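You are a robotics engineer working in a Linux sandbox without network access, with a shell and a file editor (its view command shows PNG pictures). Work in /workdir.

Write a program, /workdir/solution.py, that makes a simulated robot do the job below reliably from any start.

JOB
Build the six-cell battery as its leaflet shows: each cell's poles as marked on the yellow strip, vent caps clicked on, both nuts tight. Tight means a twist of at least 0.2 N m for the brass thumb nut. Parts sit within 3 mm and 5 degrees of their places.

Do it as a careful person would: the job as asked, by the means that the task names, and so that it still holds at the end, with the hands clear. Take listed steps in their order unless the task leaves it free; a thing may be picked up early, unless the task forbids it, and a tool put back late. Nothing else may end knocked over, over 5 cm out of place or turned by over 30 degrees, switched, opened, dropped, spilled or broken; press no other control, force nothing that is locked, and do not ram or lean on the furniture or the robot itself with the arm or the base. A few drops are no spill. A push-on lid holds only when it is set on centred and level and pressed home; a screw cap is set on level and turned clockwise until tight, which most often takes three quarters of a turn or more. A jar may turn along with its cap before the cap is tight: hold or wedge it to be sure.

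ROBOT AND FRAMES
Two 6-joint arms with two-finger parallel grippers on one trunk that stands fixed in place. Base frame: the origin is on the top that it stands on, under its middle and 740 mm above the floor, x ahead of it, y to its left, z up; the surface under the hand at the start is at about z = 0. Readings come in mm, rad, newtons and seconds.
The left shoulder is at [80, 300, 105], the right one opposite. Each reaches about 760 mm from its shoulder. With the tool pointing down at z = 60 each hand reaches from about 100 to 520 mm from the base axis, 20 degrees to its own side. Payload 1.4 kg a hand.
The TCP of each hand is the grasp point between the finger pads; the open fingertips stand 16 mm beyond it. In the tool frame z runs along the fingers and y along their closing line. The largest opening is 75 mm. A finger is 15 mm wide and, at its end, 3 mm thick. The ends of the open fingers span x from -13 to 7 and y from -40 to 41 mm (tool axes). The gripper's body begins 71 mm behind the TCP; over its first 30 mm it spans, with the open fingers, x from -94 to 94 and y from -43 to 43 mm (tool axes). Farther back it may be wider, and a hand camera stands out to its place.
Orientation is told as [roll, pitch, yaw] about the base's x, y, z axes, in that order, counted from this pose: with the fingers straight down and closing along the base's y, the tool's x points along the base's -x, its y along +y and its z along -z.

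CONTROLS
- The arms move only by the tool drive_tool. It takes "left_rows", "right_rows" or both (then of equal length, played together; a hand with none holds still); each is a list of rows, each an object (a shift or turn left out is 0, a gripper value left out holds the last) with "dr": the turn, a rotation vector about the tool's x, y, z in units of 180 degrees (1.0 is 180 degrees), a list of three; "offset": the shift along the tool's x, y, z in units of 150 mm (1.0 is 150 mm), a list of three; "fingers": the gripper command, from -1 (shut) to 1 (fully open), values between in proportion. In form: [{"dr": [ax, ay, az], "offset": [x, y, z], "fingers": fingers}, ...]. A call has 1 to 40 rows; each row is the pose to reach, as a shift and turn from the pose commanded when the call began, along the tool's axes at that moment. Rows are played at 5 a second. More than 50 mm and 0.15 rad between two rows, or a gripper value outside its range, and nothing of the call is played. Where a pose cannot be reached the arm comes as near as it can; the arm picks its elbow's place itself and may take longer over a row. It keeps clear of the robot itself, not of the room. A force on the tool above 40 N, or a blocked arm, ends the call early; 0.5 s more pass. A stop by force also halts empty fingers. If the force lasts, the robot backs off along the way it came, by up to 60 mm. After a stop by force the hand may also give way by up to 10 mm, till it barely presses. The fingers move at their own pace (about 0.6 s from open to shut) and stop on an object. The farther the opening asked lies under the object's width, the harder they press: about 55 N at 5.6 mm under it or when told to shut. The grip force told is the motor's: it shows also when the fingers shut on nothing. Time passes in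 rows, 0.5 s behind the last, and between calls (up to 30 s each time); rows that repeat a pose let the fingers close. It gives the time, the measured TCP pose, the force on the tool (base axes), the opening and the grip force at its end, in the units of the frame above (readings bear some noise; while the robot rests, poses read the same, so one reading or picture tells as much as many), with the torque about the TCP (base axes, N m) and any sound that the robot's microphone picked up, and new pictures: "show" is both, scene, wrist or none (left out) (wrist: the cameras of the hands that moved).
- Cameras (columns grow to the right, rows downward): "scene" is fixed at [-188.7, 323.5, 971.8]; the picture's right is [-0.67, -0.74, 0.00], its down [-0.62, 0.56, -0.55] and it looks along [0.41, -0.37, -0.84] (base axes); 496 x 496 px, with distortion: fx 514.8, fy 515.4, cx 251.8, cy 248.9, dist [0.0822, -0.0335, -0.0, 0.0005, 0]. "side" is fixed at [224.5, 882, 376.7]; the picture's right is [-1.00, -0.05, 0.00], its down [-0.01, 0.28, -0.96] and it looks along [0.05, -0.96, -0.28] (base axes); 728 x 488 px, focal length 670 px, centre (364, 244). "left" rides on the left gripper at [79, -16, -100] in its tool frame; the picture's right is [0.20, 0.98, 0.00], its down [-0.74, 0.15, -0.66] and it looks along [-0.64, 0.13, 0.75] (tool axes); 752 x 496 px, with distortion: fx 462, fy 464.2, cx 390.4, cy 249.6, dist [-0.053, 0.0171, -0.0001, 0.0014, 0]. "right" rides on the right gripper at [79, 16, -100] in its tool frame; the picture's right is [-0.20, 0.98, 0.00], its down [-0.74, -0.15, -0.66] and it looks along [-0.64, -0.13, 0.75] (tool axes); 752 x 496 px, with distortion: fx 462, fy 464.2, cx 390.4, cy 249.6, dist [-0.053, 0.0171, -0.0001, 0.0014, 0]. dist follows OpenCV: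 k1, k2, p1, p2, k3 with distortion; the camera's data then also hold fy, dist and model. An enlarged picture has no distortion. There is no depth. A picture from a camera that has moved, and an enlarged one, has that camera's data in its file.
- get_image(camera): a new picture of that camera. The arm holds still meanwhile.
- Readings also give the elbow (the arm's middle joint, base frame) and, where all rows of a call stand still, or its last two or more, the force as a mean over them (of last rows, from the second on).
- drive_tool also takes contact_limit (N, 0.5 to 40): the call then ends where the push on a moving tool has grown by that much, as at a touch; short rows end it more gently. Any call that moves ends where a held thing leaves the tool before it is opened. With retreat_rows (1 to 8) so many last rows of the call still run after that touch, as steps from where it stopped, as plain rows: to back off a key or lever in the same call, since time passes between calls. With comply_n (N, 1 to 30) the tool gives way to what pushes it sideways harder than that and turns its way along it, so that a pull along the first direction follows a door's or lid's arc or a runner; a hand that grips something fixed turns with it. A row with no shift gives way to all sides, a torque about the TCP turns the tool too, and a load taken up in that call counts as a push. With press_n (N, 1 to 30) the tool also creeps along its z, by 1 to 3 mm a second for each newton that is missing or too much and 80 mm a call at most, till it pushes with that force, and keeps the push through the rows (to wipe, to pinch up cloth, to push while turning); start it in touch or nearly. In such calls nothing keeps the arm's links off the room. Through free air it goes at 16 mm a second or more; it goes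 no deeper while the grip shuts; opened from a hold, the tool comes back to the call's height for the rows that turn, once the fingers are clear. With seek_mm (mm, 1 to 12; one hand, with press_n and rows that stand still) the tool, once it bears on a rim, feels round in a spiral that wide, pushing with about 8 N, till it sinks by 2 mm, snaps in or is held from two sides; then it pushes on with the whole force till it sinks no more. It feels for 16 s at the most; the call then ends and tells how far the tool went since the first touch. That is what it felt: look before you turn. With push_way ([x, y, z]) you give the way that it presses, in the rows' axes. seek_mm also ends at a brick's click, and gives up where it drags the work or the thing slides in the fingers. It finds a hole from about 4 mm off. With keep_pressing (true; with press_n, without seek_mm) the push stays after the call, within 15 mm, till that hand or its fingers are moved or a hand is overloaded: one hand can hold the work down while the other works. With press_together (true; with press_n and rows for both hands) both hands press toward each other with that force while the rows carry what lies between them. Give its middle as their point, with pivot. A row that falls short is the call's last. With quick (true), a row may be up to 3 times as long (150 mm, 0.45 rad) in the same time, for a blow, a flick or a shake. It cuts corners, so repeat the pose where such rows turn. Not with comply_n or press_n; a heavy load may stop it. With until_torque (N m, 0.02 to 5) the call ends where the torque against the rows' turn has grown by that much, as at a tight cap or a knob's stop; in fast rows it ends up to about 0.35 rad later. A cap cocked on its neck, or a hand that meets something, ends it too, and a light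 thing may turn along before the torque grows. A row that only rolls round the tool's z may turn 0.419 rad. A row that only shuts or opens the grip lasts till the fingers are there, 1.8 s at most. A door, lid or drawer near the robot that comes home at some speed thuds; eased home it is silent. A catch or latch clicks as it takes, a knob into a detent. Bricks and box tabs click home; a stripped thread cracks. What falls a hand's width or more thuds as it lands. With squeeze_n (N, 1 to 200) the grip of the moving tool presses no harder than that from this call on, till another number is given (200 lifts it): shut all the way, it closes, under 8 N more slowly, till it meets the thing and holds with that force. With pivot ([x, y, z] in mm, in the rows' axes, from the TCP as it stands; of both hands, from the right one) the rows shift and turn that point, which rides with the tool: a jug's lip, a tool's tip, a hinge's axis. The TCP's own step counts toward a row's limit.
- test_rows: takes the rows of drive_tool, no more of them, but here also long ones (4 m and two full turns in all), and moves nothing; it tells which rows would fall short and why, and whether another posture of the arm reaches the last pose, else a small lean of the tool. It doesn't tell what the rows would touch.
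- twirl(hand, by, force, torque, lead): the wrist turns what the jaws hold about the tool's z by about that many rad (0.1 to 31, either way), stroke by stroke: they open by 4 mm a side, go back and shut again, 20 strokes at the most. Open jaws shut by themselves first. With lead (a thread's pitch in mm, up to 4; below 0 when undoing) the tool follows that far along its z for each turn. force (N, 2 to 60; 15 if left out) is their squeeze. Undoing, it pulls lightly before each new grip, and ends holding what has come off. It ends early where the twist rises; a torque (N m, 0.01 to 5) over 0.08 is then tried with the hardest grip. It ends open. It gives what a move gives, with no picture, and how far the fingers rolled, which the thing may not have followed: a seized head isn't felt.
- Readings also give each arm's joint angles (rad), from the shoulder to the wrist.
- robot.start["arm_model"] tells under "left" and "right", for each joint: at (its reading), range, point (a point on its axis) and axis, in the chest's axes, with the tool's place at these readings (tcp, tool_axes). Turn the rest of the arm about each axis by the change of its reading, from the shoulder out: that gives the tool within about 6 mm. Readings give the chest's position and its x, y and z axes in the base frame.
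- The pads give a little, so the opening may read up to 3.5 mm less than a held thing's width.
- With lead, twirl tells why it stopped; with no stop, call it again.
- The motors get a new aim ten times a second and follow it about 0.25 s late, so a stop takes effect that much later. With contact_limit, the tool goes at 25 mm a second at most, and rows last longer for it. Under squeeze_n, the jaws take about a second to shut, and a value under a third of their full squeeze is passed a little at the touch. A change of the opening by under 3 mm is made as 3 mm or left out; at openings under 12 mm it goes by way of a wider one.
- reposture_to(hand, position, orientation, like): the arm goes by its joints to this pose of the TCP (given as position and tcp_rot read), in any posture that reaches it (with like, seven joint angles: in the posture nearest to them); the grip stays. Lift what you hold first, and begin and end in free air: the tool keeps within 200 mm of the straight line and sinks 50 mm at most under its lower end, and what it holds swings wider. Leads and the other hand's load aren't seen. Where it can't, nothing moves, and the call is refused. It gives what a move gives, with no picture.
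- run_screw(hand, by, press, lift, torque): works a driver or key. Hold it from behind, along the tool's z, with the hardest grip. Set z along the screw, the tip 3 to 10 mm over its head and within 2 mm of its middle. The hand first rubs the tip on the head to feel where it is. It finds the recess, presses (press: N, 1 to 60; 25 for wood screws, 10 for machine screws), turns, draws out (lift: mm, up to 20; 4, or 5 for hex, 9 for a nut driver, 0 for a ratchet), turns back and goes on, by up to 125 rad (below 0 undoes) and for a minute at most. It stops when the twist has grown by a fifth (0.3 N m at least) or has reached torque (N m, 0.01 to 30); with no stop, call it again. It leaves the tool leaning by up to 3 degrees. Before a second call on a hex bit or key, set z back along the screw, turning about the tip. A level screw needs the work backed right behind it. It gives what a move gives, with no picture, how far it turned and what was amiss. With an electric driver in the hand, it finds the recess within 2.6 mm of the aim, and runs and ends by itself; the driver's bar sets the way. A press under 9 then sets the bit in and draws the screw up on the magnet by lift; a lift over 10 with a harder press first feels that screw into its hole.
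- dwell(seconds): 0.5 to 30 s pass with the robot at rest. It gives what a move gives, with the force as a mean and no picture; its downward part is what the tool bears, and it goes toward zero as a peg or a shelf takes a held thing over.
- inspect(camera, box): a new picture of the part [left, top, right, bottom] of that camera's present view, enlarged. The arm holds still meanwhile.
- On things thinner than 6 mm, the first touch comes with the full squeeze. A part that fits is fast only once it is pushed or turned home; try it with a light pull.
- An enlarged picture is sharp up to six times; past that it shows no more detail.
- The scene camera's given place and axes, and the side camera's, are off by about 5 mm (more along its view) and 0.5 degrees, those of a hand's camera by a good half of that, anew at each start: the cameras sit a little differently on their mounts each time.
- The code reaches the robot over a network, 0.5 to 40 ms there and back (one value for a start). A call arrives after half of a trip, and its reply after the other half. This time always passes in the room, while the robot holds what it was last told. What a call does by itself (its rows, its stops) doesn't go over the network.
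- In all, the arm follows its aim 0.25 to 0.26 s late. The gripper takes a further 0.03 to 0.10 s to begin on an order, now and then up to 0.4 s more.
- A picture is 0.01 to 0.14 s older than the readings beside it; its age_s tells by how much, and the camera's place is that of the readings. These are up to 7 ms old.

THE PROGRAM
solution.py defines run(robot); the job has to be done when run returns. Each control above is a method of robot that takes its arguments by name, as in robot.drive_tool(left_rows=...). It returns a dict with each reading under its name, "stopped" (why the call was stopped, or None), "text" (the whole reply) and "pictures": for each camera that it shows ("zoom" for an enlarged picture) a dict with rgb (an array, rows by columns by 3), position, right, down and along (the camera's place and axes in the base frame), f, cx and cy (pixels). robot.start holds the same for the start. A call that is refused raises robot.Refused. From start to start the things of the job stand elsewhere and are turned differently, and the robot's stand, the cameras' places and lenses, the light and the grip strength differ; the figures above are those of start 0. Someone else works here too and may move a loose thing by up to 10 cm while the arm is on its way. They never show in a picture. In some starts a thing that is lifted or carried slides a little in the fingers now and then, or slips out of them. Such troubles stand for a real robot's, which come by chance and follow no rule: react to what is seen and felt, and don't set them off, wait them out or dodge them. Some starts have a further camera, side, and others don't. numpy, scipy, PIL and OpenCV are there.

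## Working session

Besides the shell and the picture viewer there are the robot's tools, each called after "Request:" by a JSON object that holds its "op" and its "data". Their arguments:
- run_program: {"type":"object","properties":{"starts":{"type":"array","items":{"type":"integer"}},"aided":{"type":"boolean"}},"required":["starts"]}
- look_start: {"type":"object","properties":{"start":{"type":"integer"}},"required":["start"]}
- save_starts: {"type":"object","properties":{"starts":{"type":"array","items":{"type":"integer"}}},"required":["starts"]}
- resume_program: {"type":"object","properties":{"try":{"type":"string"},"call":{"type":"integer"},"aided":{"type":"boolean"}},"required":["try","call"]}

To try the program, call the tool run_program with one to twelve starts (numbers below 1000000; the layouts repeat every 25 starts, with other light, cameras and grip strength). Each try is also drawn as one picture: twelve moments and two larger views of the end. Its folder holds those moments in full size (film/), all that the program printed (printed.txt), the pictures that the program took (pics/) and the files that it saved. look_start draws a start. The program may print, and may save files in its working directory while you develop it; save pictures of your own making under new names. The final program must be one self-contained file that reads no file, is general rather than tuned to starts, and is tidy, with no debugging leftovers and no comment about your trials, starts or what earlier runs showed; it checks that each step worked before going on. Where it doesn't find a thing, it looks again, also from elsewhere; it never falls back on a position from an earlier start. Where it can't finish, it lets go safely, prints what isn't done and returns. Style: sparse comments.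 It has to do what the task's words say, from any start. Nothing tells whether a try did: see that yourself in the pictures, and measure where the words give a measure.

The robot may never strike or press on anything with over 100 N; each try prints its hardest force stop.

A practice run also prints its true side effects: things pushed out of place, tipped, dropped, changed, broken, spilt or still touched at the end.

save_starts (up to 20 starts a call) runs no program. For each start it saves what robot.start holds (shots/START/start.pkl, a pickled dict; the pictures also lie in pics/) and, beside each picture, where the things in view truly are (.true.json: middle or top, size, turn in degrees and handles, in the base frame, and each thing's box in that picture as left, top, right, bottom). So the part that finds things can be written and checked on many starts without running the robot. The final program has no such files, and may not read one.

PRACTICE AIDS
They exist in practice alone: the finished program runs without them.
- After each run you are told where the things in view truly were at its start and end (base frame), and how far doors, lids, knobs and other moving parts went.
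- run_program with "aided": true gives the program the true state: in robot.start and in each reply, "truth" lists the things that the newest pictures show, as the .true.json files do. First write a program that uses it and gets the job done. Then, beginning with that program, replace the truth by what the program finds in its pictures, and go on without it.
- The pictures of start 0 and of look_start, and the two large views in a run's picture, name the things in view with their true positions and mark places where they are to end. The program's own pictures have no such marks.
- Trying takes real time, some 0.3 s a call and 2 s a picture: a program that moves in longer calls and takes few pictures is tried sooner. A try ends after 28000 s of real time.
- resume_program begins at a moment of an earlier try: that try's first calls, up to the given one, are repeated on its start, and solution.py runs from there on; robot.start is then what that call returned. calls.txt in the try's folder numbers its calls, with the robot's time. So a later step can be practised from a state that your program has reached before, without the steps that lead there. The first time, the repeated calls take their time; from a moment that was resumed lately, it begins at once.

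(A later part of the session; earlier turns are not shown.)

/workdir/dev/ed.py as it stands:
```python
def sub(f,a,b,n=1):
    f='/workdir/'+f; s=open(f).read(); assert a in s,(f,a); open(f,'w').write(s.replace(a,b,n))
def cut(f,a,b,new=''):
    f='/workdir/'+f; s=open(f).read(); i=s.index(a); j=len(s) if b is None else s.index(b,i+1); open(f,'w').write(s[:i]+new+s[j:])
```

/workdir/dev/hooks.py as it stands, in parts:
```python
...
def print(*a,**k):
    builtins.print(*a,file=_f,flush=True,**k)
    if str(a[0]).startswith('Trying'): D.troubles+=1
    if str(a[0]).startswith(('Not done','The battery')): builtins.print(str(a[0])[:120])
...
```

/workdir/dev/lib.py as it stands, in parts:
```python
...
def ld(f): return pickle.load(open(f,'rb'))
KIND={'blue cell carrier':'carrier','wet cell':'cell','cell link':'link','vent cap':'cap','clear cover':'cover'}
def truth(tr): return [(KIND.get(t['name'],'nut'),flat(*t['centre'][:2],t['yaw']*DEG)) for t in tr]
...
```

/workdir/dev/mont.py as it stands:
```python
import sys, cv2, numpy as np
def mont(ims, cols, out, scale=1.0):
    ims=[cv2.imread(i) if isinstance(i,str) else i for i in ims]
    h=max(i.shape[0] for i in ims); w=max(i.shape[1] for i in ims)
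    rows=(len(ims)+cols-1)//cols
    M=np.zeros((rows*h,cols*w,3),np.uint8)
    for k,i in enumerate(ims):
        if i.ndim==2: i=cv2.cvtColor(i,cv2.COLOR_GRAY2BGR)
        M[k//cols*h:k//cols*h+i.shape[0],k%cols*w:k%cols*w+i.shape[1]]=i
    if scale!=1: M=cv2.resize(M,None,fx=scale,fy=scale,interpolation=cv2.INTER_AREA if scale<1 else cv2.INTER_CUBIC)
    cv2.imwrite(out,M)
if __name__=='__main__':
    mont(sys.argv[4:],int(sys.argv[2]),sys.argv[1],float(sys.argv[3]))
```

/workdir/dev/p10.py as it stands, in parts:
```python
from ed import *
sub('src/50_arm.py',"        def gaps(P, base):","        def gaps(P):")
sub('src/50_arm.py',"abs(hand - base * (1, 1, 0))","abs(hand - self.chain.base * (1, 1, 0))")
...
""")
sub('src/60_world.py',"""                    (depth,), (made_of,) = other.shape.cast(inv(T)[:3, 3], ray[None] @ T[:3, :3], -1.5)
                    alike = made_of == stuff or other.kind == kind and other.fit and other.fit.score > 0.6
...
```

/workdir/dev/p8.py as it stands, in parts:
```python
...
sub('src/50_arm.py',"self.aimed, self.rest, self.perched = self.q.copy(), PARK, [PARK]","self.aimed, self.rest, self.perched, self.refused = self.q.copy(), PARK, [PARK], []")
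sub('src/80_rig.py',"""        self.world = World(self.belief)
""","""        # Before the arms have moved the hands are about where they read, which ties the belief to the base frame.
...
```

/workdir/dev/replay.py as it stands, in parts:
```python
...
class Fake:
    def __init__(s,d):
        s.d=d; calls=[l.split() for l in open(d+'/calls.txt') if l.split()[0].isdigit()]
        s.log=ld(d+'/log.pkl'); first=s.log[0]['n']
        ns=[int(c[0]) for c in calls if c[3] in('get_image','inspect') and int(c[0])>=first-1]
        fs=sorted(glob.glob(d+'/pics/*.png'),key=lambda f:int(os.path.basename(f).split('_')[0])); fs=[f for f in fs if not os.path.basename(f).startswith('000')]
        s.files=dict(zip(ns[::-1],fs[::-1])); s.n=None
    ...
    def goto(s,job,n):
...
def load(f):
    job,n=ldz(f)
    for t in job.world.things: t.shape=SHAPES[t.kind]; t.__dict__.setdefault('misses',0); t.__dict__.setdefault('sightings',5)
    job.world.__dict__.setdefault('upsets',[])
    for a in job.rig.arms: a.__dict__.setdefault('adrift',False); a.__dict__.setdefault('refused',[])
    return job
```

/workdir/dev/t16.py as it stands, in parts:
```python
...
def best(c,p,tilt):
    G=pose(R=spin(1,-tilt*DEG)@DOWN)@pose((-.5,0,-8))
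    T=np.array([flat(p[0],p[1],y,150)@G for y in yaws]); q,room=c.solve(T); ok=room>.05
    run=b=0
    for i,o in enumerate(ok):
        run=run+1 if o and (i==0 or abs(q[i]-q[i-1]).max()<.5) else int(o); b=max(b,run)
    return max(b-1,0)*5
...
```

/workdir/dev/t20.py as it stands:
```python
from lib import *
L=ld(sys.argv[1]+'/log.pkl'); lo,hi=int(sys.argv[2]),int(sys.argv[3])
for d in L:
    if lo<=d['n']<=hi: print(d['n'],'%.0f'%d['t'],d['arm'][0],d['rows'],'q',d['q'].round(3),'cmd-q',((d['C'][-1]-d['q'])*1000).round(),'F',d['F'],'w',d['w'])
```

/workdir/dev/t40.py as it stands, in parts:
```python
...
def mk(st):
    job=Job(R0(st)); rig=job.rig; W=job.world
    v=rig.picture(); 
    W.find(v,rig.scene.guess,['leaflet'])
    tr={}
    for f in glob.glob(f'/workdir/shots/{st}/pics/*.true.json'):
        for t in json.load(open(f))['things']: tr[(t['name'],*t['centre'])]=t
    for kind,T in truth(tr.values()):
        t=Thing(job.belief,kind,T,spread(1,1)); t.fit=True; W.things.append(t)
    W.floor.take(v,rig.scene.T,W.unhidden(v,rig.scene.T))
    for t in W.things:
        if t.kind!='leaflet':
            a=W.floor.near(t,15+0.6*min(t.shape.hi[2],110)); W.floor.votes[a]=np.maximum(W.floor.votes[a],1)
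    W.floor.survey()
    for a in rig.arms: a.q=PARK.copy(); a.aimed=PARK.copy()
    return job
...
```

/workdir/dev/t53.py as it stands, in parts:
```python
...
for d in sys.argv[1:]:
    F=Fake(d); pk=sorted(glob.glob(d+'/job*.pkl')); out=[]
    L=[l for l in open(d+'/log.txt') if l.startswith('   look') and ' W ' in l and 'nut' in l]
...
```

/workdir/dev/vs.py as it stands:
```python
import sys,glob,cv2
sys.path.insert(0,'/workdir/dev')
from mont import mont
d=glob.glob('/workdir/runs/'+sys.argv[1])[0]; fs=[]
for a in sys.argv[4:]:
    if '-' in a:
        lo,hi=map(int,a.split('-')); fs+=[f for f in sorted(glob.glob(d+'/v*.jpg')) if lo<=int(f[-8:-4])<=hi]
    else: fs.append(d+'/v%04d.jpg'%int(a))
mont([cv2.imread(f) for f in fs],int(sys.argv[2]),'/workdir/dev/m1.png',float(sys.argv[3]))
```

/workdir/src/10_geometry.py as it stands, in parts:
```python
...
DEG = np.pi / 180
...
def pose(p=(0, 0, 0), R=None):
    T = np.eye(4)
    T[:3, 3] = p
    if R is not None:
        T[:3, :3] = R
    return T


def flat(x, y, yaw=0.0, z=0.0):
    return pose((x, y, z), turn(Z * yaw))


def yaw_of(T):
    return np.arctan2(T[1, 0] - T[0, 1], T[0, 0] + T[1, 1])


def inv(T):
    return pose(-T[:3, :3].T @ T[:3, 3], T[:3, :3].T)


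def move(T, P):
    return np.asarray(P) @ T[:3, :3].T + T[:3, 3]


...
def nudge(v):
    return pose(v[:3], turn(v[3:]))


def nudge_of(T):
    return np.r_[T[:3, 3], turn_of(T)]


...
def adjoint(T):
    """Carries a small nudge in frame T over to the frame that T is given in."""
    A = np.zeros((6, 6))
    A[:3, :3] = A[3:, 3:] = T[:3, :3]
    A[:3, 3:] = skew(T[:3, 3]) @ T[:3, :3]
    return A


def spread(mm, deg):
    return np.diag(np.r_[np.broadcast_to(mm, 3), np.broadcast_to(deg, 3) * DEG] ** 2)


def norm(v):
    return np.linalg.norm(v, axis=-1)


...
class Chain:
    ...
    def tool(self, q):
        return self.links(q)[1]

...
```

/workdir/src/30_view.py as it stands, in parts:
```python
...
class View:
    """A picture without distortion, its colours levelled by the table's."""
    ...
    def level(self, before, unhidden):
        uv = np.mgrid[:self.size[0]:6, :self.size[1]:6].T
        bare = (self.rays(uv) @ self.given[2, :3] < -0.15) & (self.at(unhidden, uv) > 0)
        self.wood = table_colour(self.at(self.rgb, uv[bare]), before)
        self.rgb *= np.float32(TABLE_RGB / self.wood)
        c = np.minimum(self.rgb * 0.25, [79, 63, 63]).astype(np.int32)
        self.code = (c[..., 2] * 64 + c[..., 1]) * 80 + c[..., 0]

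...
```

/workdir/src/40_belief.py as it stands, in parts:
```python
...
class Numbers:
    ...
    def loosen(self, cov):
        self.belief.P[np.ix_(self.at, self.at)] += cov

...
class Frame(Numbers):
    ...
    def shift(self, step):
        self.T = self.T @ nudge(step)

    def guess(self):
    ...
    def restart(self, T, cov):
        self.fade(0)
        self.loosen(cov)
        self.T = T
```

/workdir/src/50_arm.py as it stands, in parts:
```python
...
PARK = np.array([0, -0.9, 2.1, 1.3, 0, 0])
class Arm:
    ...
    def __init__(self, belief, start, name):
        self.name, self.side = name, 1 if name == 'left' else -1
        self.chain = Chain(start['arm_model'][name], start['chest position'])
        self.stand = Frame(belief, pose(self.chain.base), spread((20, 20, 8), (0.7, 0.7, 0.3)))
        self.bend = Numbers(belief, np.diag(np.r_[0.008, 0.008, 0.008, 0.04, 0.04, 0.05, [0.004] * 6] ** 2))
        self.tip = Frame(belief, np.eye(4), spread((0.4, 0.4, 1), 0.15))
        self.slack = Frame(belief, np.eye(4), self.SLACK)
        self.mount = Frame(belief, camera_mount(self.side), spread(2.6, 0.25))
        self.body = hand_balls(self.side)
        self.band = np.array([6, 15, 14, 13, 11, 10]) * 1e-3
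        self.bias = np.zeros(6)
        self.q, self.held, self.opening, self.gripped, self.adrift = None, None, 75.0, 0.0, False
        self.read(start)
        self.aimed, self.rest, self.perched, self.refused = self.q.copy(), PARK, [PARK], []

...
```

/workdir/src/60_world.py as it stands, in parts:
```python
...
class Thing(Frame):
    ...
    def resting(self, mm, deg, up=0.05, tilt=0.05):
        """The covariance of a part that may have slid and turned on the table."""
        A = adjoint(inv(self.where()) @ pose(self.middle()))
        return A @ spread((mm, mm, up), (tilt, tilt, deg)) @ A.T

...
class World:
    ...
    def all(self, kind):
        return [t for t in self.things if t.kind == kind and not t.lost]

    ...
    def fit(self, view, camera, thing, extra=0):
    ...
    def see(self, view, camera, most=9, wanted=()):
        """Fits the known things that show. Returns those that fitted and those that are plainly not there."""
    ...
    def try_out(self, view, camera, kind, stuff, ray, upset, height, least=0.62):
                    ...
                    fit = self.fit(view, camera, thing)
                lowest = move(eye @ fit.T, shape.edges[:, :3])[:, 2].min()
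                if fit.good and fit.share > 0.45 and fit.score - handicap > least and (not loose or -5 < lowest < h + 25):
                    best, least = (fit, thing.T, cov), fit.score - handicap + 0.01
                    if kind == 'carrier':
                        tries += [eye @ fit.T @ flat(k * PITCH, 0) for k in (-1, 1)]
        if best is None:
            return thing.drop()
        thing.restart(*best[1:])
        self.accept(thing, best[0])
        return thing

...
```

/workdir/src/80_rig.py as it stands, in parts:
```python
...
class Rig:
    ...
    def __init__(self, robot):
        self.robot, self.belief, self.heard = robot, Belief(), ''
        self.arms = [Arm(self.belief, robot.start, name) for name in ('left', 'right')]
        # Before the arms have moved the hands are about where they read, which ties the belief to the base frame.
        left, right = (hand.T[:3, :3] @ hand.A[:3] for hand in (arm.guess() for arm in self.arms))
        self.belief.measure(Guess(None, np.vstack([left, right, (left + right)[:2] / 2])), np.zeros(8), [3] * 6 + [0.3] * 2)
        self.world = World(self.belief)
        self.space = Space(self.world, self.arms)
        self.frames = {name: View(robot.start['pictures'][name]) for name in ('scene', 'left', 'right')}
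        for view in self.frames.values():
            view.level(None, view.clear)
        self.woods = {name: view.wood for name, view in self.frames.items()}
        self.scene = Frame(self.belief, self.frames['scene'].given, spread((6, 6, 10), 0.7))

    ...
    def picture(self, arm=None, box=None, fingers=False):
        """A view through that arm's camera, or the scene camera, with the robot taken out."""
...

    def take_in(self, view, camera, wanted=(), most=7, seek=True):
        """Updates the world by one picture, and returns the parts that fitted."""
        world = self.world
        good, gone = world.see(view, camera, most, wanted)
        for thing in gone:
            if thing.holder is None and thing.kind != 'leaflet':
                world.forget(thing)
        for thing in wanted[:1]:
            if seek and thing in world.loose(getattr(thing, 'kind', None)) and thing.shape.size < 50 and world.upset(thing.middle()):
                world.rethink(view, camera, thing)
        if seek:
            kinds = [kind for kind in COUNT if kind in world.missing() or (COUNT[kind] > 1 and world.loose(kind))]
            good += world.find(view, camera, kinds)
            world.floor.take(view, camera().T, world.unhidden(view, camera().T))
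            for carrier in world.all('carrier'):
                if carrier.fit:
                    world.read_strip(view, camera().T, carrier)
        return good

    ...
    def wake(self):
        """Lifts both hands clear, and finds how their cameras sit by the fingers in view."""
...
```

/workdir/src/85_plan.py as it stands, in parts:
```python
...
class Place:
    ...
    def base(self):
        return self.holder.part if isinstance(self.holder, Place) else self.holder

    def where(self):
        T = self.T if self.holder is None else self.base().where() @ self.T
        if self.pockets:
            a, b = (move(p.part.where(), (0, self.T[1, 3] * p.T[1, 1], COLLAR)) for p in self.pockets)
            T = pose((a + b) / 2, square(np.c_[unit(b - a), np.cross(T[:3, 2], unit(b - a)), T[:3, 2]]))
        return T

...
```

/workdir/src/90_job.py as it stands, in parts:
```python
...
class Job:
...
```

```bash
cd /workdir && export OMP_NUM_THREADS=1; python3 dev/t20.py runs/036_start139 356 367 | cut -c1-250; python3 dev/t20.py runs/036_start138 425 447 | cut -c1-250; python3 dev/vs.py 036_start139 3 0.6 357 359 368 370 372 383; cat > dev/st.py <<'E'
from replay import *
for f in sys.argv[1:]:
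    job=load(f); print(f)
    for a in job.rig.arms: print(' ',a.name,'stand',nudge_of(pose(-a.chain.base)@a.stand.T)*(1,1,1,57,57,57),'bend',a.bend.value[:6]*1000,'sd',np.sqrt(np.diag(job.belief.P)[a.stand.at][:3]))
    print('  carrier',[(t.T[:3,3],yaw_of(t.T)/DEG) for t in job.world.all('carrier')], 'scene',nudge_of(inv(job.rig.frames['scene'].given)@job.rig.scene.T)*(1,1,1,57,57,57))
E
python3 dev/st.py runs/036*/end.pkl
```

```text
356 706 r 19 q [-0.51  0.11  2.17  1.44  0.1   0.66] cmd-q [-3. 16.  6. 16. 14.  6.] F [0.6 0.6 1.6] w 41.4
358 710 r 8 q [-0.59  0.09  2.39  1.23  0.12  0.64] cmd-q [ -5. -13.   8. -14.   3.  -4.] F [ 2.1 -0.1 -0.4] w 41.4
360 712 r 4 q [-0.58  0.14  2.41  1.18  0.13  0.63] cmd-q [  4.  25.  14. -45.  14. -12.] F [ 1.9 -3.   7.8] w 41.4
361 713 r 2 q [-0.57  0.16  2.4   1.19  0.12  0.62] cmd-q [  8.  23.  11. -50.  10.  -1.] F [ 1.9 -1.5  7.9] w 41.4
362 714 r 2 q [-0.56  0.14  2.41  1.19  0.12  0.62] cmd-q [  1.  -8.  18. -55.  11.  17.] F [ 2.9 -3.2  4.9] w 41.4
363 714 r 2 q [-0.58  0.16  2.4   1.19  0.12  0.63] cmd-q [ -8.  29.  13. -53.  22.   5.] F [ 3.4 -0.1  9.4] w 41.1
364 715 r 2 q [-0.56  0.14  2.41  1.19  0.12  0.63] cmd-q [ 12.  -6.  23. -61.  13.  16.] F [ 2.5 -3.6  5.5] w 41.4
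365 716 r 2 q [-0.58  0.17  2.4   1.19  0.12  0.63] cmd-q [ -4.  23.  22. -63.  26.   6.] F [ 4.1 -1.2  9.8] w 41.1
366 717 r 2 q [-0.56  0.15  2.41  1.19  0.12  0.63] cmd-q [  7.  -7.  28. -61.  17.  12.] F [ 3.4 -3.8  6.7] w 41.4
367 719 r 5 q [-0.55  0.08  2.36  1.29  0.12  0.63] cmd-q [  4. -15. -12.  14.  13.   5.] F [ 0.4 -0.4 -2.6] w 41.4
426 709 r 2 q [-0.38  0.91  1.03  0.51  0.52  0.08] cmd-q [ -1.  29.  -6.  -1.   5. -10.] F [-2.7  0.9  0.9] w 41.4
427 710 r 4 q [-0.38  0.94  1.04  0.5   0.52  0.08] cmd-q [  4.  31.  19. -36.  -3.  10.] F [-1.2 -1.4  5.6] w 41.2
428 711 r 2 q [-0.38  0.93  1.05  0.48  0.52  0.06] cmd-q [  3.  23.  25. -39. -22.   4.] F [-1.6 -2.2  7.6] w 41.0
429 712 r 2 q [-0.38  0.93  1.06  0.48  0.53  0.06] cmd-q [  3.  18.  33. -48. -27.  16.] F [-1.2 -1.1  8.3] w 41.0
430 713 r 2 q [-0.38  0.92  1.08  0.46  0.53  0.06] cmd-q [  2.  22.  24. -40. -25.  11.] F [-0.8 -2.   7.6] w 41.0
431 714 r 2 q [-0.38  0.91  1.1   0.43  0.53  0.05] cmd-q [  3.  25.  20. -35. -31.   1.] F [-0.3 -2.5  8.1] w 41.0
432 715 r 2 q [-0.38  0.91  1.1   0.43  0.49  0.03] cmd-q [ 13.  22.  10.  14. -49.   1.] F [-2.2 -0.7  5.9] w 41.0
433 716 r 2 q [-0.38  0.9   1.12  0.42  0.49  0.03] cmd-q [  8.  20.  29. -43. -33.  -3.] F [-0.7 -3.5  7.2] w 41.2
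434 718 r 7 q [-0.37  0.89  0.9   0.66  0.48  0.02] cmd-q [  7. -18. -20.  20. -10.  -0.] F [-1.4  0.4 -1.8] w 41.4
436 724 r 14 q [-0.34  0.62  1.27  0.74  0.3   0.24] cmd-q [ 6. 27. -0. 14. -5. 13.] F [-0.2 -0.3  1.9] w 38.4
438 729 r 17 q [-0.31  1.06  0.64  0.9   0.3   0.22] cmd-q [  6.  39. -21.  14.   6. -12.] F [ 0.5 -0.2  0.8] w 38.4
440 730 r 2 q [-0.31  1.07  0.64  0.89  0.28  0.22] cmd-q [  4.  25.  -9.   4. -11.  -8.] F [-3.4  1.1  0.8] w 38.4
441 731 r 2 q [-0.31  1.07  0.68  0.88  0.28  0.22] cmd-q [  3. -18.  -9.   4.  17.  -2.] F [ 6.5 -2.2  2.1] w 38.4
442 732 r 2 q [-0.31  1.07  0.67  0.88  0.29  0.22] cmd-q [  3. -28. -23.  -4.  13.  -1.] F [-1.6  0.6 -2.1] w 38.4
443 733 r 2 q [-0.31  1.07  0.66  0.87  0.29  0.21] cmd-q [  3. -27. -20.  -1.   6.  -7.] F [ 3.9 -2.7 -0.8] w 38.4
444 735 r 4 q [-0.31  1.05  0.73  0.8   0.31  0.21] cmd-q [ -2. -12.   7. -22.   7.  -6.] F [ 4.8 -2.4  2.6] w 38.4
445 736 r 2 q [-0.31  1.05  0.74  0.8   0.31  0.2 ] cmd-q [ -0.  -4.  18. -13.   2. -11.] F [ 5.  -2.2  4.8] w 38.4
446 736 r 2 q [-0.31  1.05  0.74  0.8   0.31  0.21] cmd-q [ 1. -0.  7. 21. -2. 10.] F [ 1.8 -0.6  1.7] w 38.4
447 738 r 2 q [-0.31  1.04  0.75  0.79  0.31  0.22] cmd-q [ 1.  7. -9. 27. -3. 10.] F [-3.6  1.  -0.3] w 38.4
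runs/036_start117/end.pkl
  left stand [-15.21 -25.81  -1.13   0.64  -0.65   1.72] bend [ 70.6    9.22   6.    36.66 -59.33 -52.18] sd [0.78 0.67 0.77]
  right stand [ 17.6  -28.87  -1.37  -0.03  -0.86   1.53] bend [ 63.51   9.42   2.04 -48.08   8.86 -58.62] sd [0.46 0.55 0.77]
  carrier [(array([255.09, -40.9 ,   0.02]), np.float64(-171.3481349682407))] scene [40.43 -6.74  8.65 -0.43 -1.8  -2.92]
runs/036_start127/end.pkl
  left stand [-19.23 -13.44  -4.57  -0.65   0.16   0.53] bend [ 21.7  -14.93  23.66 -47.69  -0.3   23.4 ] sd [1.68 1.37 2.38]
  right stand [18.63 -4.49 -2.23 -0.13 -0.63 -0.13] bend [-5.11  1.28  7.95 17.48 34.39 -7.3 ] sd [0.6  0.75 0.47]
  carrier [(array([ 372.86, -242.62,    0.34]), np.float64(-82.6646823886851))] scene [-1.12 -5.92  6.17 -0.16  0.05 -0.53]
runs/036_start135/end.pkl
  left stand [-14.28  -7.37  -0.4   -0.02  -0.8    0.23] bend [  9.57   8.66  -5.19 -47.65 -15.41  43.16] sd [0.79 0.71 0.54]
  right stand [ 15.01 -12.53  -3.45  -0.18  -0.9    0.39] bend [ 14.83  11.15  -5.49  47.69 -17.24 -18.63] sd [0.62 0.66 0.51]
  carrier [(array([347.58, -32.11,   1.94]), np.float64(-89.36972943282781))] scene [ 8.2  -4.85 -5.63 -0.18 -0.37 -0.06]
runs/036_start137/end.pkl
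  left stand [  8.51 -13.25  -2.71  -0.1   -1.14   0.41] bend [ 16.79  10.36   1.72  50.76 -10.85 -36.62] sd [0.79 0.69 0.75]
  right stand [  4.33 -13.92   0.47  -0.11  -0.37   0.6 ] bend [ 24.58  -1.35   1.86 -25.71 -30.73 -58.01] sd [0.68 0.73 0.77]
  carrier [(array([287.9 , -42.03,   2.83]), np.float64(-90.82707617969915))] scene [18.28 -1.9  -5.97 -0.36 -0.61 -0.87]
runs/036_start138/end.pkl
  left stand [ 4.54 -3.34 -1.96 -0.14 -0.28  0.22] bend [ 8.6  -7.2   1.28 21.57 14.81 38.15] sd [0.88 0.79 0.97]
  right stand [12.75  0.36 -2.77 -0.12 -1.63 -0.28] bend [-12.41  11.7   10.34  15.04  48.12 -37.06] sd [0.51 0.61 0.44]
  carrier [(array([ 316.51, -139.8 ,    3.55]), np.float64(-91.25231326736002))] scene [ 4.73 -8.85 -7.58  0.2  -0.56 -0.95]
runs/036_start139/end.pkl
  left stand [10.11 -8.63 -3.99  0.29 -1.18  0.44] bend [ 17.83  10.96   1.06  54.98  -0.4  -34.47] sd [0.94 0.73 1.23]
  right stand [27.51 -7.94 -7.03  0.05 -0.78  0.45] bend [ 17.26  10.45  -3.58  82.31  -9.23 -68.47] sd [0.5  0.54 0.4 ]
  carrier [(array([351.45, -59.64,   0.42]), np.float64(-101.4132280735338))] scene [ 4.51  5.52  7.14 -0.29 -0.58 -0.55]
```

View /workdir/dev/m1.png

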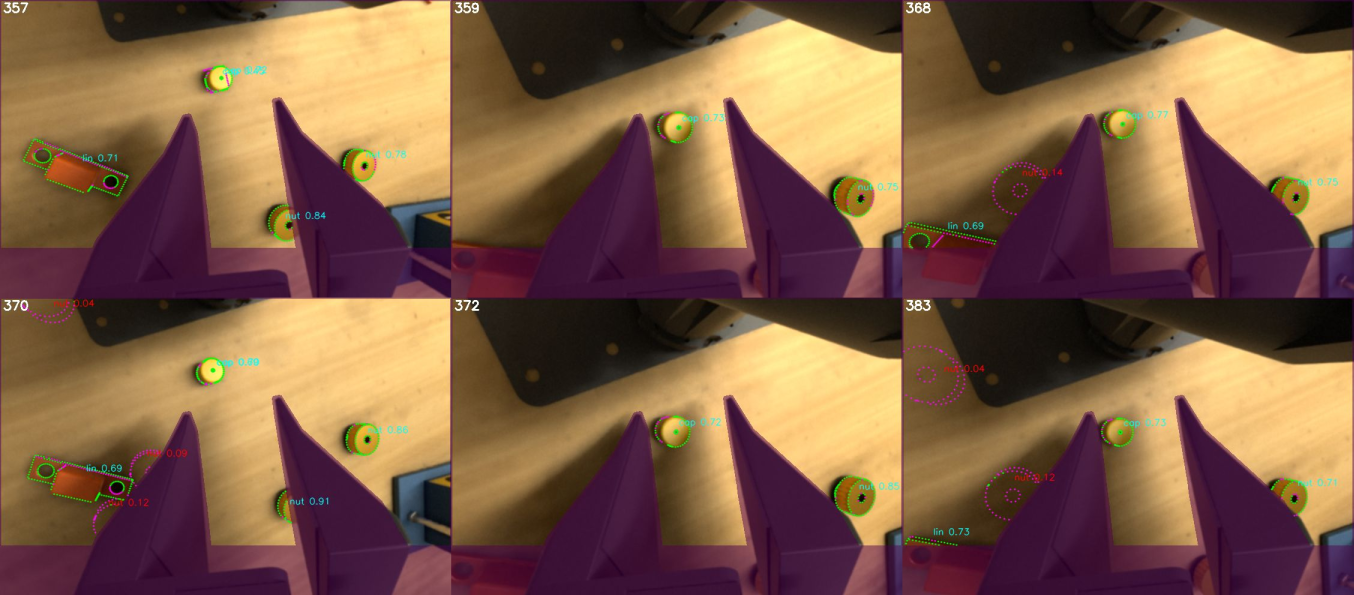

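```bash
cd /workdir && export OMP_NUM_THREADS=1; cat > dev/t54.py <<'E'
from replay import *
for d in sorted(glob.glob('/workdir/runs/03[246]_*')):
    st=int(d.split('start')[1])%25; tr={}
    for f in glob.glob(f'/workdir/shots/{st}/pics/*.true.json'):
        for t in json.load(open(f))['things']: tr[t['name']]=t
    c=tr['blue cell carrier']; L=ld(d+'/log.pkl'); q0=[next(l['q0'] for l in L if l['arm']==n) for n in ('left','right')]
    o=''
    for f in (sorted(glob.glob(d+'/job*.pkl'))[1],d+'/end.pkl'):
        job=load(f); A=job.rig.arms; car=job.world.all('carrier')[0]
        for a in A: a.slack.T=np.eye(4)
        is_=np.array([a.where(q)[:3,3] for a,q in zip(A,q0)]); rd=np.array([a.chain.tool(q)[:3,3] for a,q in zip(A,q0)])
        ang=lambda p:np.arctan2(*(p[0]-p[1])[1::-1]); G=flat(*rd.mean(0)[:2],ang(rd)-ang(is_))@flat(*-is_.mean(0)[:2])
        e=lambda T:np.r_[T[:2,3]-c['centre'][:2],(yaw_of(T)/DEG-c['yaw']+90)%180-90].round(1)
        o+=f' | {e(car.T)} -> {e(G@car.T)} st {[move(G,a.stand.T[:3,3])[:2].round()-a.chain.base[:2].round() for a in A]}'.replace('array','')
    print(d[-12:],o)
E
python3 dev/t54.py
```

```text
032_start104  | [19.  -7.7  0.2] -> [ 0.5 -0.8 -0. ] st [([5., 0.]), ([ 6., -6.])] | [18.9 -8.3  0.2] -> [-0.2 -1.  -0.2] st [([ 6., -1.]), ([ 7., -6.])]
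032_start105  | [-1.7 -1.2 -0.2] -> [ 0.2 -0.8 -0.1] st [([-17.,  -1.]), ([ 2., -3.])] | [-2.1 -1.4 -0.1] -> [-0.3 -0.2 -0. ] st [([-17.,  -1.]), ([ 2., -2.])]
032_start106  | [ -4.8 -11.2  -1. ] -> [ 2.8  0.6 -0.6] st [([17.,  1.]), ([-3.,  2.])] | [ -4.8 -11.1  -1. ] -> [ 2.9  1.2 -0.7] st [([17.,  1.]), ([-3.,  2.])]
032_start107  | [-2.7  8.6 -0.1] -> [ 1.9  1.2 -0.4] st [([6., 4.]), ([-12.,   0.])] | [-2.6  8.   0. ] -> [ 0.9  0.2 -0.2] st [([6., 3.]), ([-12.,   0.])]
034_start108  | [ 4.7  5.8 -0.1] -> [ 1.2 -0.6 -0. ] st [([-3., -6.]), ([-7., -1.])] | [ 4.5  5.3 -0.2] -> [ 0.2  0.1 -0.1] st [([-4., -5.]), ([-8.,  0.])]
034_start109  | [-3.   6.9 -0.4] -> [-0.4 -2.2 -0.4] st [([ 9., -3.]), ([ 3., -1.])] | [-3.4  7.7 -0.3] -> [-0.4 -1.1 -0.4] st [([ 9., -3.]), ([ 3., -1.])]
034_start110  | [19.4  2.2  0.4] -> [1.1 0.4 0. ] st [([-12.,   4.]), ([10., -1.])] | [19.8  2.3  0.3] -> [ 0.7  0.7 -0.1] st [([-12.,   4.]), ([10., -1.])]
034_start111  | [11.   7.6  0.1] -> [ 1.6 -0.2 -0.4] st [([-11.,  -4.]), ([-2., -3.])] | [11.2  6.9  0.1] -> [ 0.5 -0.7 -0.4] st [([-11.,  -4.]), ([-2., -3.])]
034_start113  | [-1.6  0.3  0.4] -> [ 1.6 -0.   0.1] st [([3., 0.]), ([ 3., -4.])] | [-1.4  0.5  0.4] -> [1.  0.2 0.3] st [([2., 0.]), ([ 3., -4.])]
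034_start114  | [ 9.  19.   0.1] -> [-0.1  1.  -0.7] st [([12.,  0.]), ([18., -4.])] | [10.4 18.6  0.2] -> [ 0.2 -0.5 -0.6] st [([12., -3.]), ([18., -4.])]
036_start117  | [ 4.2 -6.7  5.7] -> [0.5 5.1 0.7] st [([12.,  4.]), ([-12.,   2.])] | [ 5.1 -8.9  5.7] -> [0.8 0.9 0.5] st [([9., 1.]), ([-12.,  -2.])]
036_start127  | [13.6 -2.3  0.3] -> [ 9.9 -4.  -0.9] st [([-9., -7.]), ([14.,  2.])] | [12.9 -2.6  0.3] -> [ 7.9 -4.7 -1.4] st [([-8., -6.]), ([12.,  3.])]
036_start135  | [ 1.6 -9.9 -0.3] -> [ 0.4 -6.6 -0.6] st [([-18.,  -3.]), ([16., -7.])] | [ 2.6 -9.1  0.6] -> [ 0.7 -1.2  0.1] st [([-13.,   3.]), ([10., -2.])]
036_start137  | [  8.3 -16.3   0.2] -> [  7.5 -14.6   0.5] st [([ 11., -15.]), ([ 6., -1.])] | [ 3.9 -9.   1.2] -> [ 0.1 -1.5 -0.2] st [([12., -1.]), ([-6., -1.])]
036_start138  | [15.5  8.4  1.4] -> [15.8  7.4  1.7] st [([ 4., -3.]), ([ 5., 10.])] | [8.5 4.2 0.7] -> [ 2.7  2.9 -0.1] st [([ 5., -1.]), ([4., 3.])]Traceback (most recent call last):
  File "/workdir/dev/t54.py", line 9, in <module>
    job=load(f); A=job.rig.arms; car=job.world.all('carrier')[0]
                                     ~~~~~~~~~~~~~~~~~~~~~~~~^^^
IndexError: list index out of range
```

```bash
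cd /workdir/dev && cat > p11.py <<'E'
from ed import *
cut('src/80_rig.py',"        # Before the arms have moved","        self.world = World")
sub('src/50_arm.py',"spread((20, 20, 8), (0.7, 0.7, 0.3))","spread((8, 8, 3), (0.7, 0.7, 0.3))")
sub('src/50_arm.py',"self.aimed, self.rest, self.perched, self.refused = self.q.copy(), PARK, [PARK], []","self.first, self.aimed, self.rest, self.perched, self.refused = self.q, self.q.copy(), PARK, [PARK], []")
sub('src/40_belief.py',"""        self.T = self.T @ nudge(step)
""","""        \"\"\"The doubt stays as it is in the outer frame's axes.\"\"\"
        P, A = self.belief.P, adjoint(inv(nudge(step)))
        P[self.at] = A @ P[self.at]
        P[:, self.at] = P[:, self.at] @ A.T
        self.T = self.T @ nudge(step)
""")
sub('src/60_world.py',"""        thing.restart(*best[1:])
""","""        thing.restart(*best[1:])
        thing.loosen(thing.resting(60, 10))
""")
sub('src/80_rig.py',"""        good, gone = world.see(view, camera, most, wanted)
""","""        good, gone = world.see(view, camera, most, wanted)
        self.anchor()
""")
sub('src/80_rig.py',"    def take_in(self",'''    def anchor(self):
        """Pictures only tell how things stand to each other. This ties them to the base frame, by where the hands began."""
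        hands = np.array([(arm.where(arm.first)[:2, 3], arm.chain.tool(arm.first)[:2, 3]) for arm in self.arms])
        believed, read = (flat(*middle, np.arctan2(-x, y)) for middle, (x, y) in zip(hands.mean(0), hands[0] - hands[1]))
        for frame in [self.scene] + [arm.stand for arm in self.arms] + [t for t in self.world.things if t.holder is None]:
            frame.T = read @ inv(believed) @ frame.T

    def take_in(self''')
E
python3 p11.py; cat > t55.py <<'E'
from replay import *
def survey(d,upto=None):
    F=Fake(d); st=int(d.split('start')[1])%25; start=ld(f'/workdir/shots/{st}/start.pkl'); tr={}
    for f in glob.glob(f'/workdir/shots/{st}/pics/*.true.json'):
        for t in json.load(open(f))['things']: tr[(t['name'],*t['centre'])]=t
    for nm in ('scene','left','right'):
        f=f'{d}/pics/000_{nm}.png'; j=json.load(open(f[:-4]+'.json')); j['rgb']=cv2.imread(f)[:,:,::-1]; start['pictures'][nm]=j
    F.start=start; job=Job(F); rig=job.rig; old=load(sorted(glob.glob(d+'/job*.pkl'))[0])
    for a,o in zip(rig.arms,old.rig.arms):
        a.chain=o.chain; a.stand.T=pose(a.chain.base); a.q=a.first=next(l['q0'] for l in F.log if l['arm']==a.name)
    if upto is None: upto=min(l['n'] for l in F.log if l['w']<60 and l['held'])
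    ns=sorted(n for n in F.files if n<upto); it=iter(ns); pic=rig.picture; rig.glide=lambda *a,**k:None
    def p(arm,**k): F.goto(job,next(it)); return pic(arm,**k)
    rig.picture=p; rig.wake(); rig.picture=pic; bad=0; sur=[]; t0=time.process_time()
    for n in it:
        arm=F.goto(job,n); zoom='zoom' in F.files[n]
        v=rig.picture(arm,box=[0,0,1,1] if zoom else None); good=rig.take_in(v,arm.camera if arm else rig.scene.guess,(),10 if arm else 30)
        sur+=[t.fit.surprise for t in good if t.fit]
    E=[]
    for kind,T in truth(tr.values()):
        c=[t.T[:2,3]-T[:2,3] for t in job.world.all(kind)]; e=min(c,key=norm) if c else [99,99]
        if norm(e)<30: E.append(e)
    E=np.array(E)
    print(d[-12:],len(ns),'%.0fs'%(time.process_time()-t0),'things',len(job.world.things),'n',len(E),'mean',E.mean(0).round(1),'rms %.1f'%np.sqrt((E**2).sum(1).mean()),'sd %.1f'%np.sqrt(E.var(0).sum()),'surprise',len(sur),np.percentile(sur,[50,90]).round(1),[nudge_of(pose(-a.chain.base)@a.stand.T)[:3].round() for a in rig.arms],[(a.bend.value[:6]*1000).round() for a in rig.arms][1],flush=True)
    return job
if __name__=='__main__':
    for d in sys.argv[1:]: survey(d)
E
export OMP_NUM_THREADS=1; (python3 t55.py ../runs/036_start1{17,27,35} > o1.txt 2>&1 &) ; python3 t55.py ../runs/036_start13[789] ; sleep 5; cat o1.txt
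```

```text
036_start137 23 17s things 21 n 15 mean [1.2 1. ] rms 1.8 sd 0.9 surprise 113 [0.5 2.4] [array([12.,  3., -4.]), array([-7., -0., -0.])] [  4.  -1.  -1. -29. -28. -49.]
036_start138 27 20s things 22 n 16 mean [ 1.1 -2.6] rms 3.2 sd 1.5 surprise 138 [0.5 2.1] [array([ 1., -0.,  0.]), array([ 3., -6., -2.])] [ -6.  12.   8.   8.  46. -48.]
036_start139 31 19s things 22 n 16 mean [ 1.3 -1.4] rms 2.2 sd 1.0 surprise 230 [0.6 2.8] [array([12., -2., -1.]), array([18., -4., -2.])] [  1.   9.   6.  74.  -8. -69.]
```

```bash
cd /workdir/dev; sleep 20; cat o1.txt; grep -v "look\|settle" ../runs/036_start117/log.txt | head -60 | cut -c1-200
```

```text
   found link [ 227. -267.] z 11 up [-0. -0.  1.] 0.68 call 11
   found nut [ 322. -353.] z 8 up [0. 0. 1.] 0.75 call 12
  route 16-16 2.4s margin 5
  route 16-16 2.4s margin 5
   found cell [ 321. -233.] z 53 up [0. 0. 1.] 0.71 call 19
   found link [ 334. -132.] z 11 up [ 0. -0.  1.] 0.88 call 19
   found link [ 467. -433.] z 11 up [-0.  0.  1.] 0.76 call 19
   found cap [ 427. -317.] z 8 up [-0. -0.  1.] 0.86 call 19
   found cap [ 518. -463.] z 8 up [ 0. -0.  1.] 0.86 call 19
   found nut [ 250. -170.] z 8 up [0. 0. 1.] 0.77 call 19
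   found link [ 354. -461.] z 11 up [ 0. -0.  1.] 0.92 call 21
   found cap [ 422. -489.] z 8 up [0. 0. 1.] 0.88 call 21
   found cap [ 478. -524.] z 8 up [ 0. -0.  1.] 0.88 call 21
   found link [ 190. -584.] z 11 up [-0.  0.  1.] 0.72 call 23
   found cap [  97. -474.] z 8 up [-0. -0.  1.] 0.87 call 23
  route 23-23 2.5s margin 8
Trying again: the left arm fell short of its aim
RECOVER 24 72.9 [('left', array([224., 238., 479.]), 40.0)]
   forget link [ 353.69 -461.17    0.  ]
   forget link [ 464.15 -434.97   -0.  ]
   forget cell [ 323.29 -231.37    0.  ]
   forget cap [ 427.7  -317.85   -0.  ]
   forget cap [ 421.41 -490.08    0.  ]
   forget cap [ 514.49 -466.85    0.  ]
   forget cap [ 476.36 -525.13   -0.  ]
  route 42-42 0.7s margin 10
  route 42-42 0.6s margin 10
   found carrier [256. -33.] z 71 up [ 0. -0.  1.] 0.80 call 44
   found cell [ 146. -190.] z 53 up [0. 0. 1.] 0.79 call 44
   found link [ 358. -453.] z 11 up [ 0. -0.  1.] 0.90 call 44
   found link [ 470. -428.] z 11 up [-0.  0.  1.] 0.82 call 44
   found cap [ 157. -250.] z 8 up [-0. -0.  1.] 0.77 call 44
   found cap [ 521. -461.] z 8 up [-1. -0. -0.] 0.85 call 44
   found cap [ 423. -482.] z 8 up [-1.  0.  0.] 0.85 call 44
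   found cap [ 478. -517.] z 8 up [-1.  0.  0.] 0.88 call 44
   found nut [ 341. -334.] z 8 up [-0.  0.  1.] 0.88 call 44
   found cell [ 332. -223.] z 53 up [0. 0. 1.] 0.70 call 47
   found cap [ 433. -312.] z 8 up [ 0. -0.  1.] 0.88 call 49
  route 49-49 1.2s margin 8
   found cell [322. 184.] z 53 up [-0.  0.  1.] 0.66 call 53
   found cell [465. 181.] z 53 up [ 0. -0.  1.] 0.76 call 53
   found cover [474. -23.] z 19 up [ 0. -0.  1.] 0.84 call 53
   forget link [ 352.36 -457.67    0.  ]
   forget link [ 463.67 -432.99    0.01]
   forget cap [ 418.27 -495.77    7.89]
   forget cap [ 520.19 -470.24    7.89]
   forget cap [ 472.08 -530.43    7.9 ]
   found link [ 350. -458.] z 11 up [ 0. -0.  1.] 0.84 call 69
   found link [ 461. -433.] z 11 up [ 0. -0.  1.] 0.87 call 69
   found cap [ 418. -488.] z 8 up [-0. -0.  1.] 0.87 call 69
   found cap [ 473. -524.] z 8 up [-0. -0.  1.] 0.86 call 69
   found cap [ 512. -466.] z 8 up [ 0. -0.  1.] 0.86 call 69
   forget link [ 350.96 -459.42    0.  ]
   forget link [ 462.02 -434.39    0.  ]
   forget cap [ 427.06 -315.91    0.  ]
   forget cap [ 418.84 -489.44    0.  ]
   forget cap [ 512.43 -467.12    0.  ]
   forget cap [ 473.59 -525.22   -0.  ]
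   found link [ 351. -458.] z 11 up [0. 0. 1.] 0.93 call 84
   found link [ 462. -434.] z 11 up [ 0. -0.  1.] 0.93 call 84
```

```bash
cd /workdir; cat dev/o1.txt; head -24 runs/036_start117/log.txt | cut -c1-200; python3 dev/vs.py 036_start117 3 0.6 9-27
```

```text
   found link [ 227. -267.] z 11 up [-0. -0.  1.] 0.68 call 11
   look 11 S cel!34 cel=46 cel=43 cel=52 cov!16 cov!28 cov!26 cov!31 lin=56 lin=69 lin=54
   found nut [ 322. -353.] z 8 up [0. 0. 1.] 0.75 call 12
   look 12 S lin!41 car!31 cel!41 cel!28 cov!20 lin=48 lin!39 nut=75
   look 13 S car!16 cel!37 cel=54 cov!19 cov!22 cov!12
   look 14 S cel=57 cov!27
   look 15 S lin!39 nut=76 cel=45 cel=43 cov!16 lin!36 lin=48
   look 16 S lin=56 car!11 cel=49 cov!13 cov!15 cov!18 nut=81
  route 16-16 2.4s margin 5
  route 16-16 2.4s margin 5
   found cell [ 321. -233.] z 53 up [0. 0. 1.] 0.71 call 19
   found link [ 334. -132.] z 11 up [ 0. -0.  1.] 0.88 call 19
   found link [ 467. -433.] z 11 up [-0.  0.  1.] 0.76 call 19
   found cap [ 427. -317.] z 8 up [-0. -0.  1.] 0.86 call 19
   found cap [ 518. -463.] z 8 up [ 0. -0.  1.] 0.86 call 19
   found nut [ 250. -170.] z 8 up [0. 0. 1.] 0.77 call 19
   look 19 W lin=62 nut=85 car!28 cel=71 cel!11 cov!28 lin=87 lin=76 lin!27 cap!34 cap=86 cap=86 nut=77 nut!28
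   found link [ 354. -461.] z 11 up [ 0. -0.  1.] 0.92 call 21
   found cap [ 422. -489.] z 8 up [0. 0. 1.] 0.88 call 21
   found cap [ 478. -524.] z 8 up [ 0. -0.  1.] 0.88 call 21
   look 21 W cel=74 lin=90 nut=68 nut=87 lin=82 cap=84 cap=77 lin=92 cap=88 cap=88
   found link [ 190. -584.] z 11 up [-0.  0.  1.] 0.72 call 23
   found cap [  97. -474.] z 8 up [-0. -0.  1.] 0.87 call 23
   look 23 W cel=80 lin=80 nut=86 lin=73 lin=87 lin=90 nut=89 cap=86 cap=87 cap=85 car=81 lin=71 cap=87
```

View /workdir/dev/m1.png

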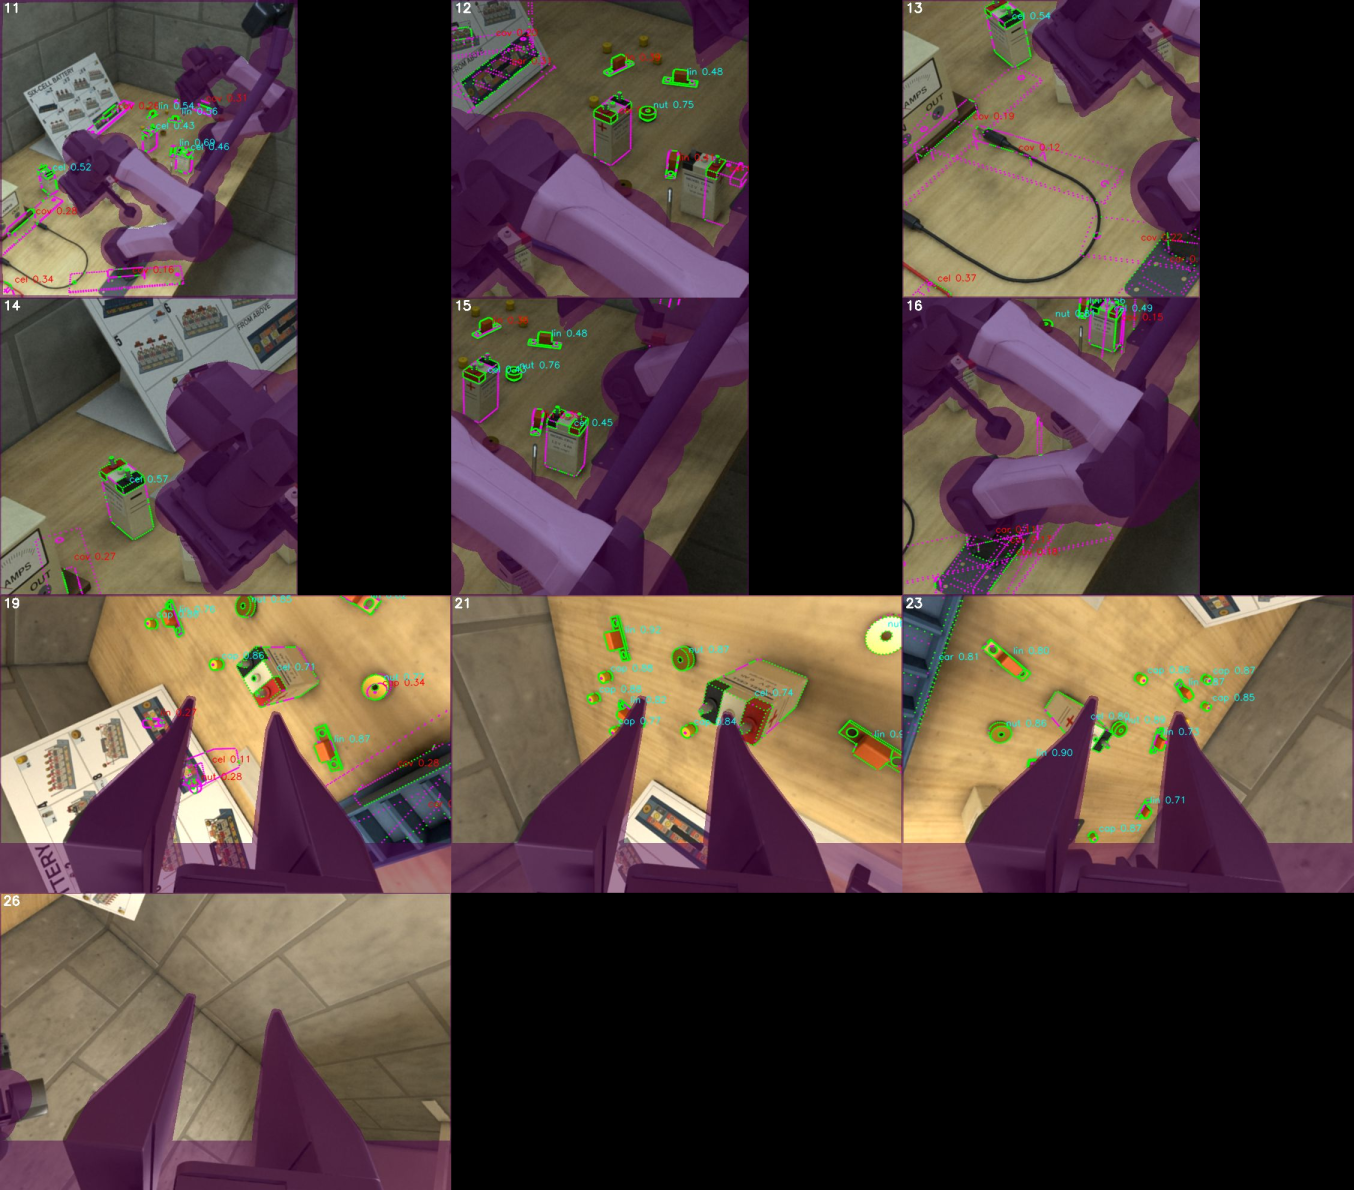

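```bash
cd /workdir; cat dev/o1.txt; export OMP_NUM_THREADS=1; cat > dev/t56.py <<'E'
from replay import *
ims=[]
for d in sorted(glob.glob('/workdir/runs/03[246]_*')):
    f=f'{d}/pics/000_scene.png'; j=json.load(open(f[:-4]+'.json')); j['rgb']=cv2.imread(f)[:,:,::-1]; v=View(j); v.level(None,v.clear)
    im=cv2.imread(f); cv2.putText(im,d[-3:]+' '+str(v.wood.round()),(5,25),0,.8,(0,255,255),2); ims.append(im)
mont(ims,4,'/workdir/dev/m1.png',.65)
E
python3 dev/t56.py
```

```text
(no output)
```

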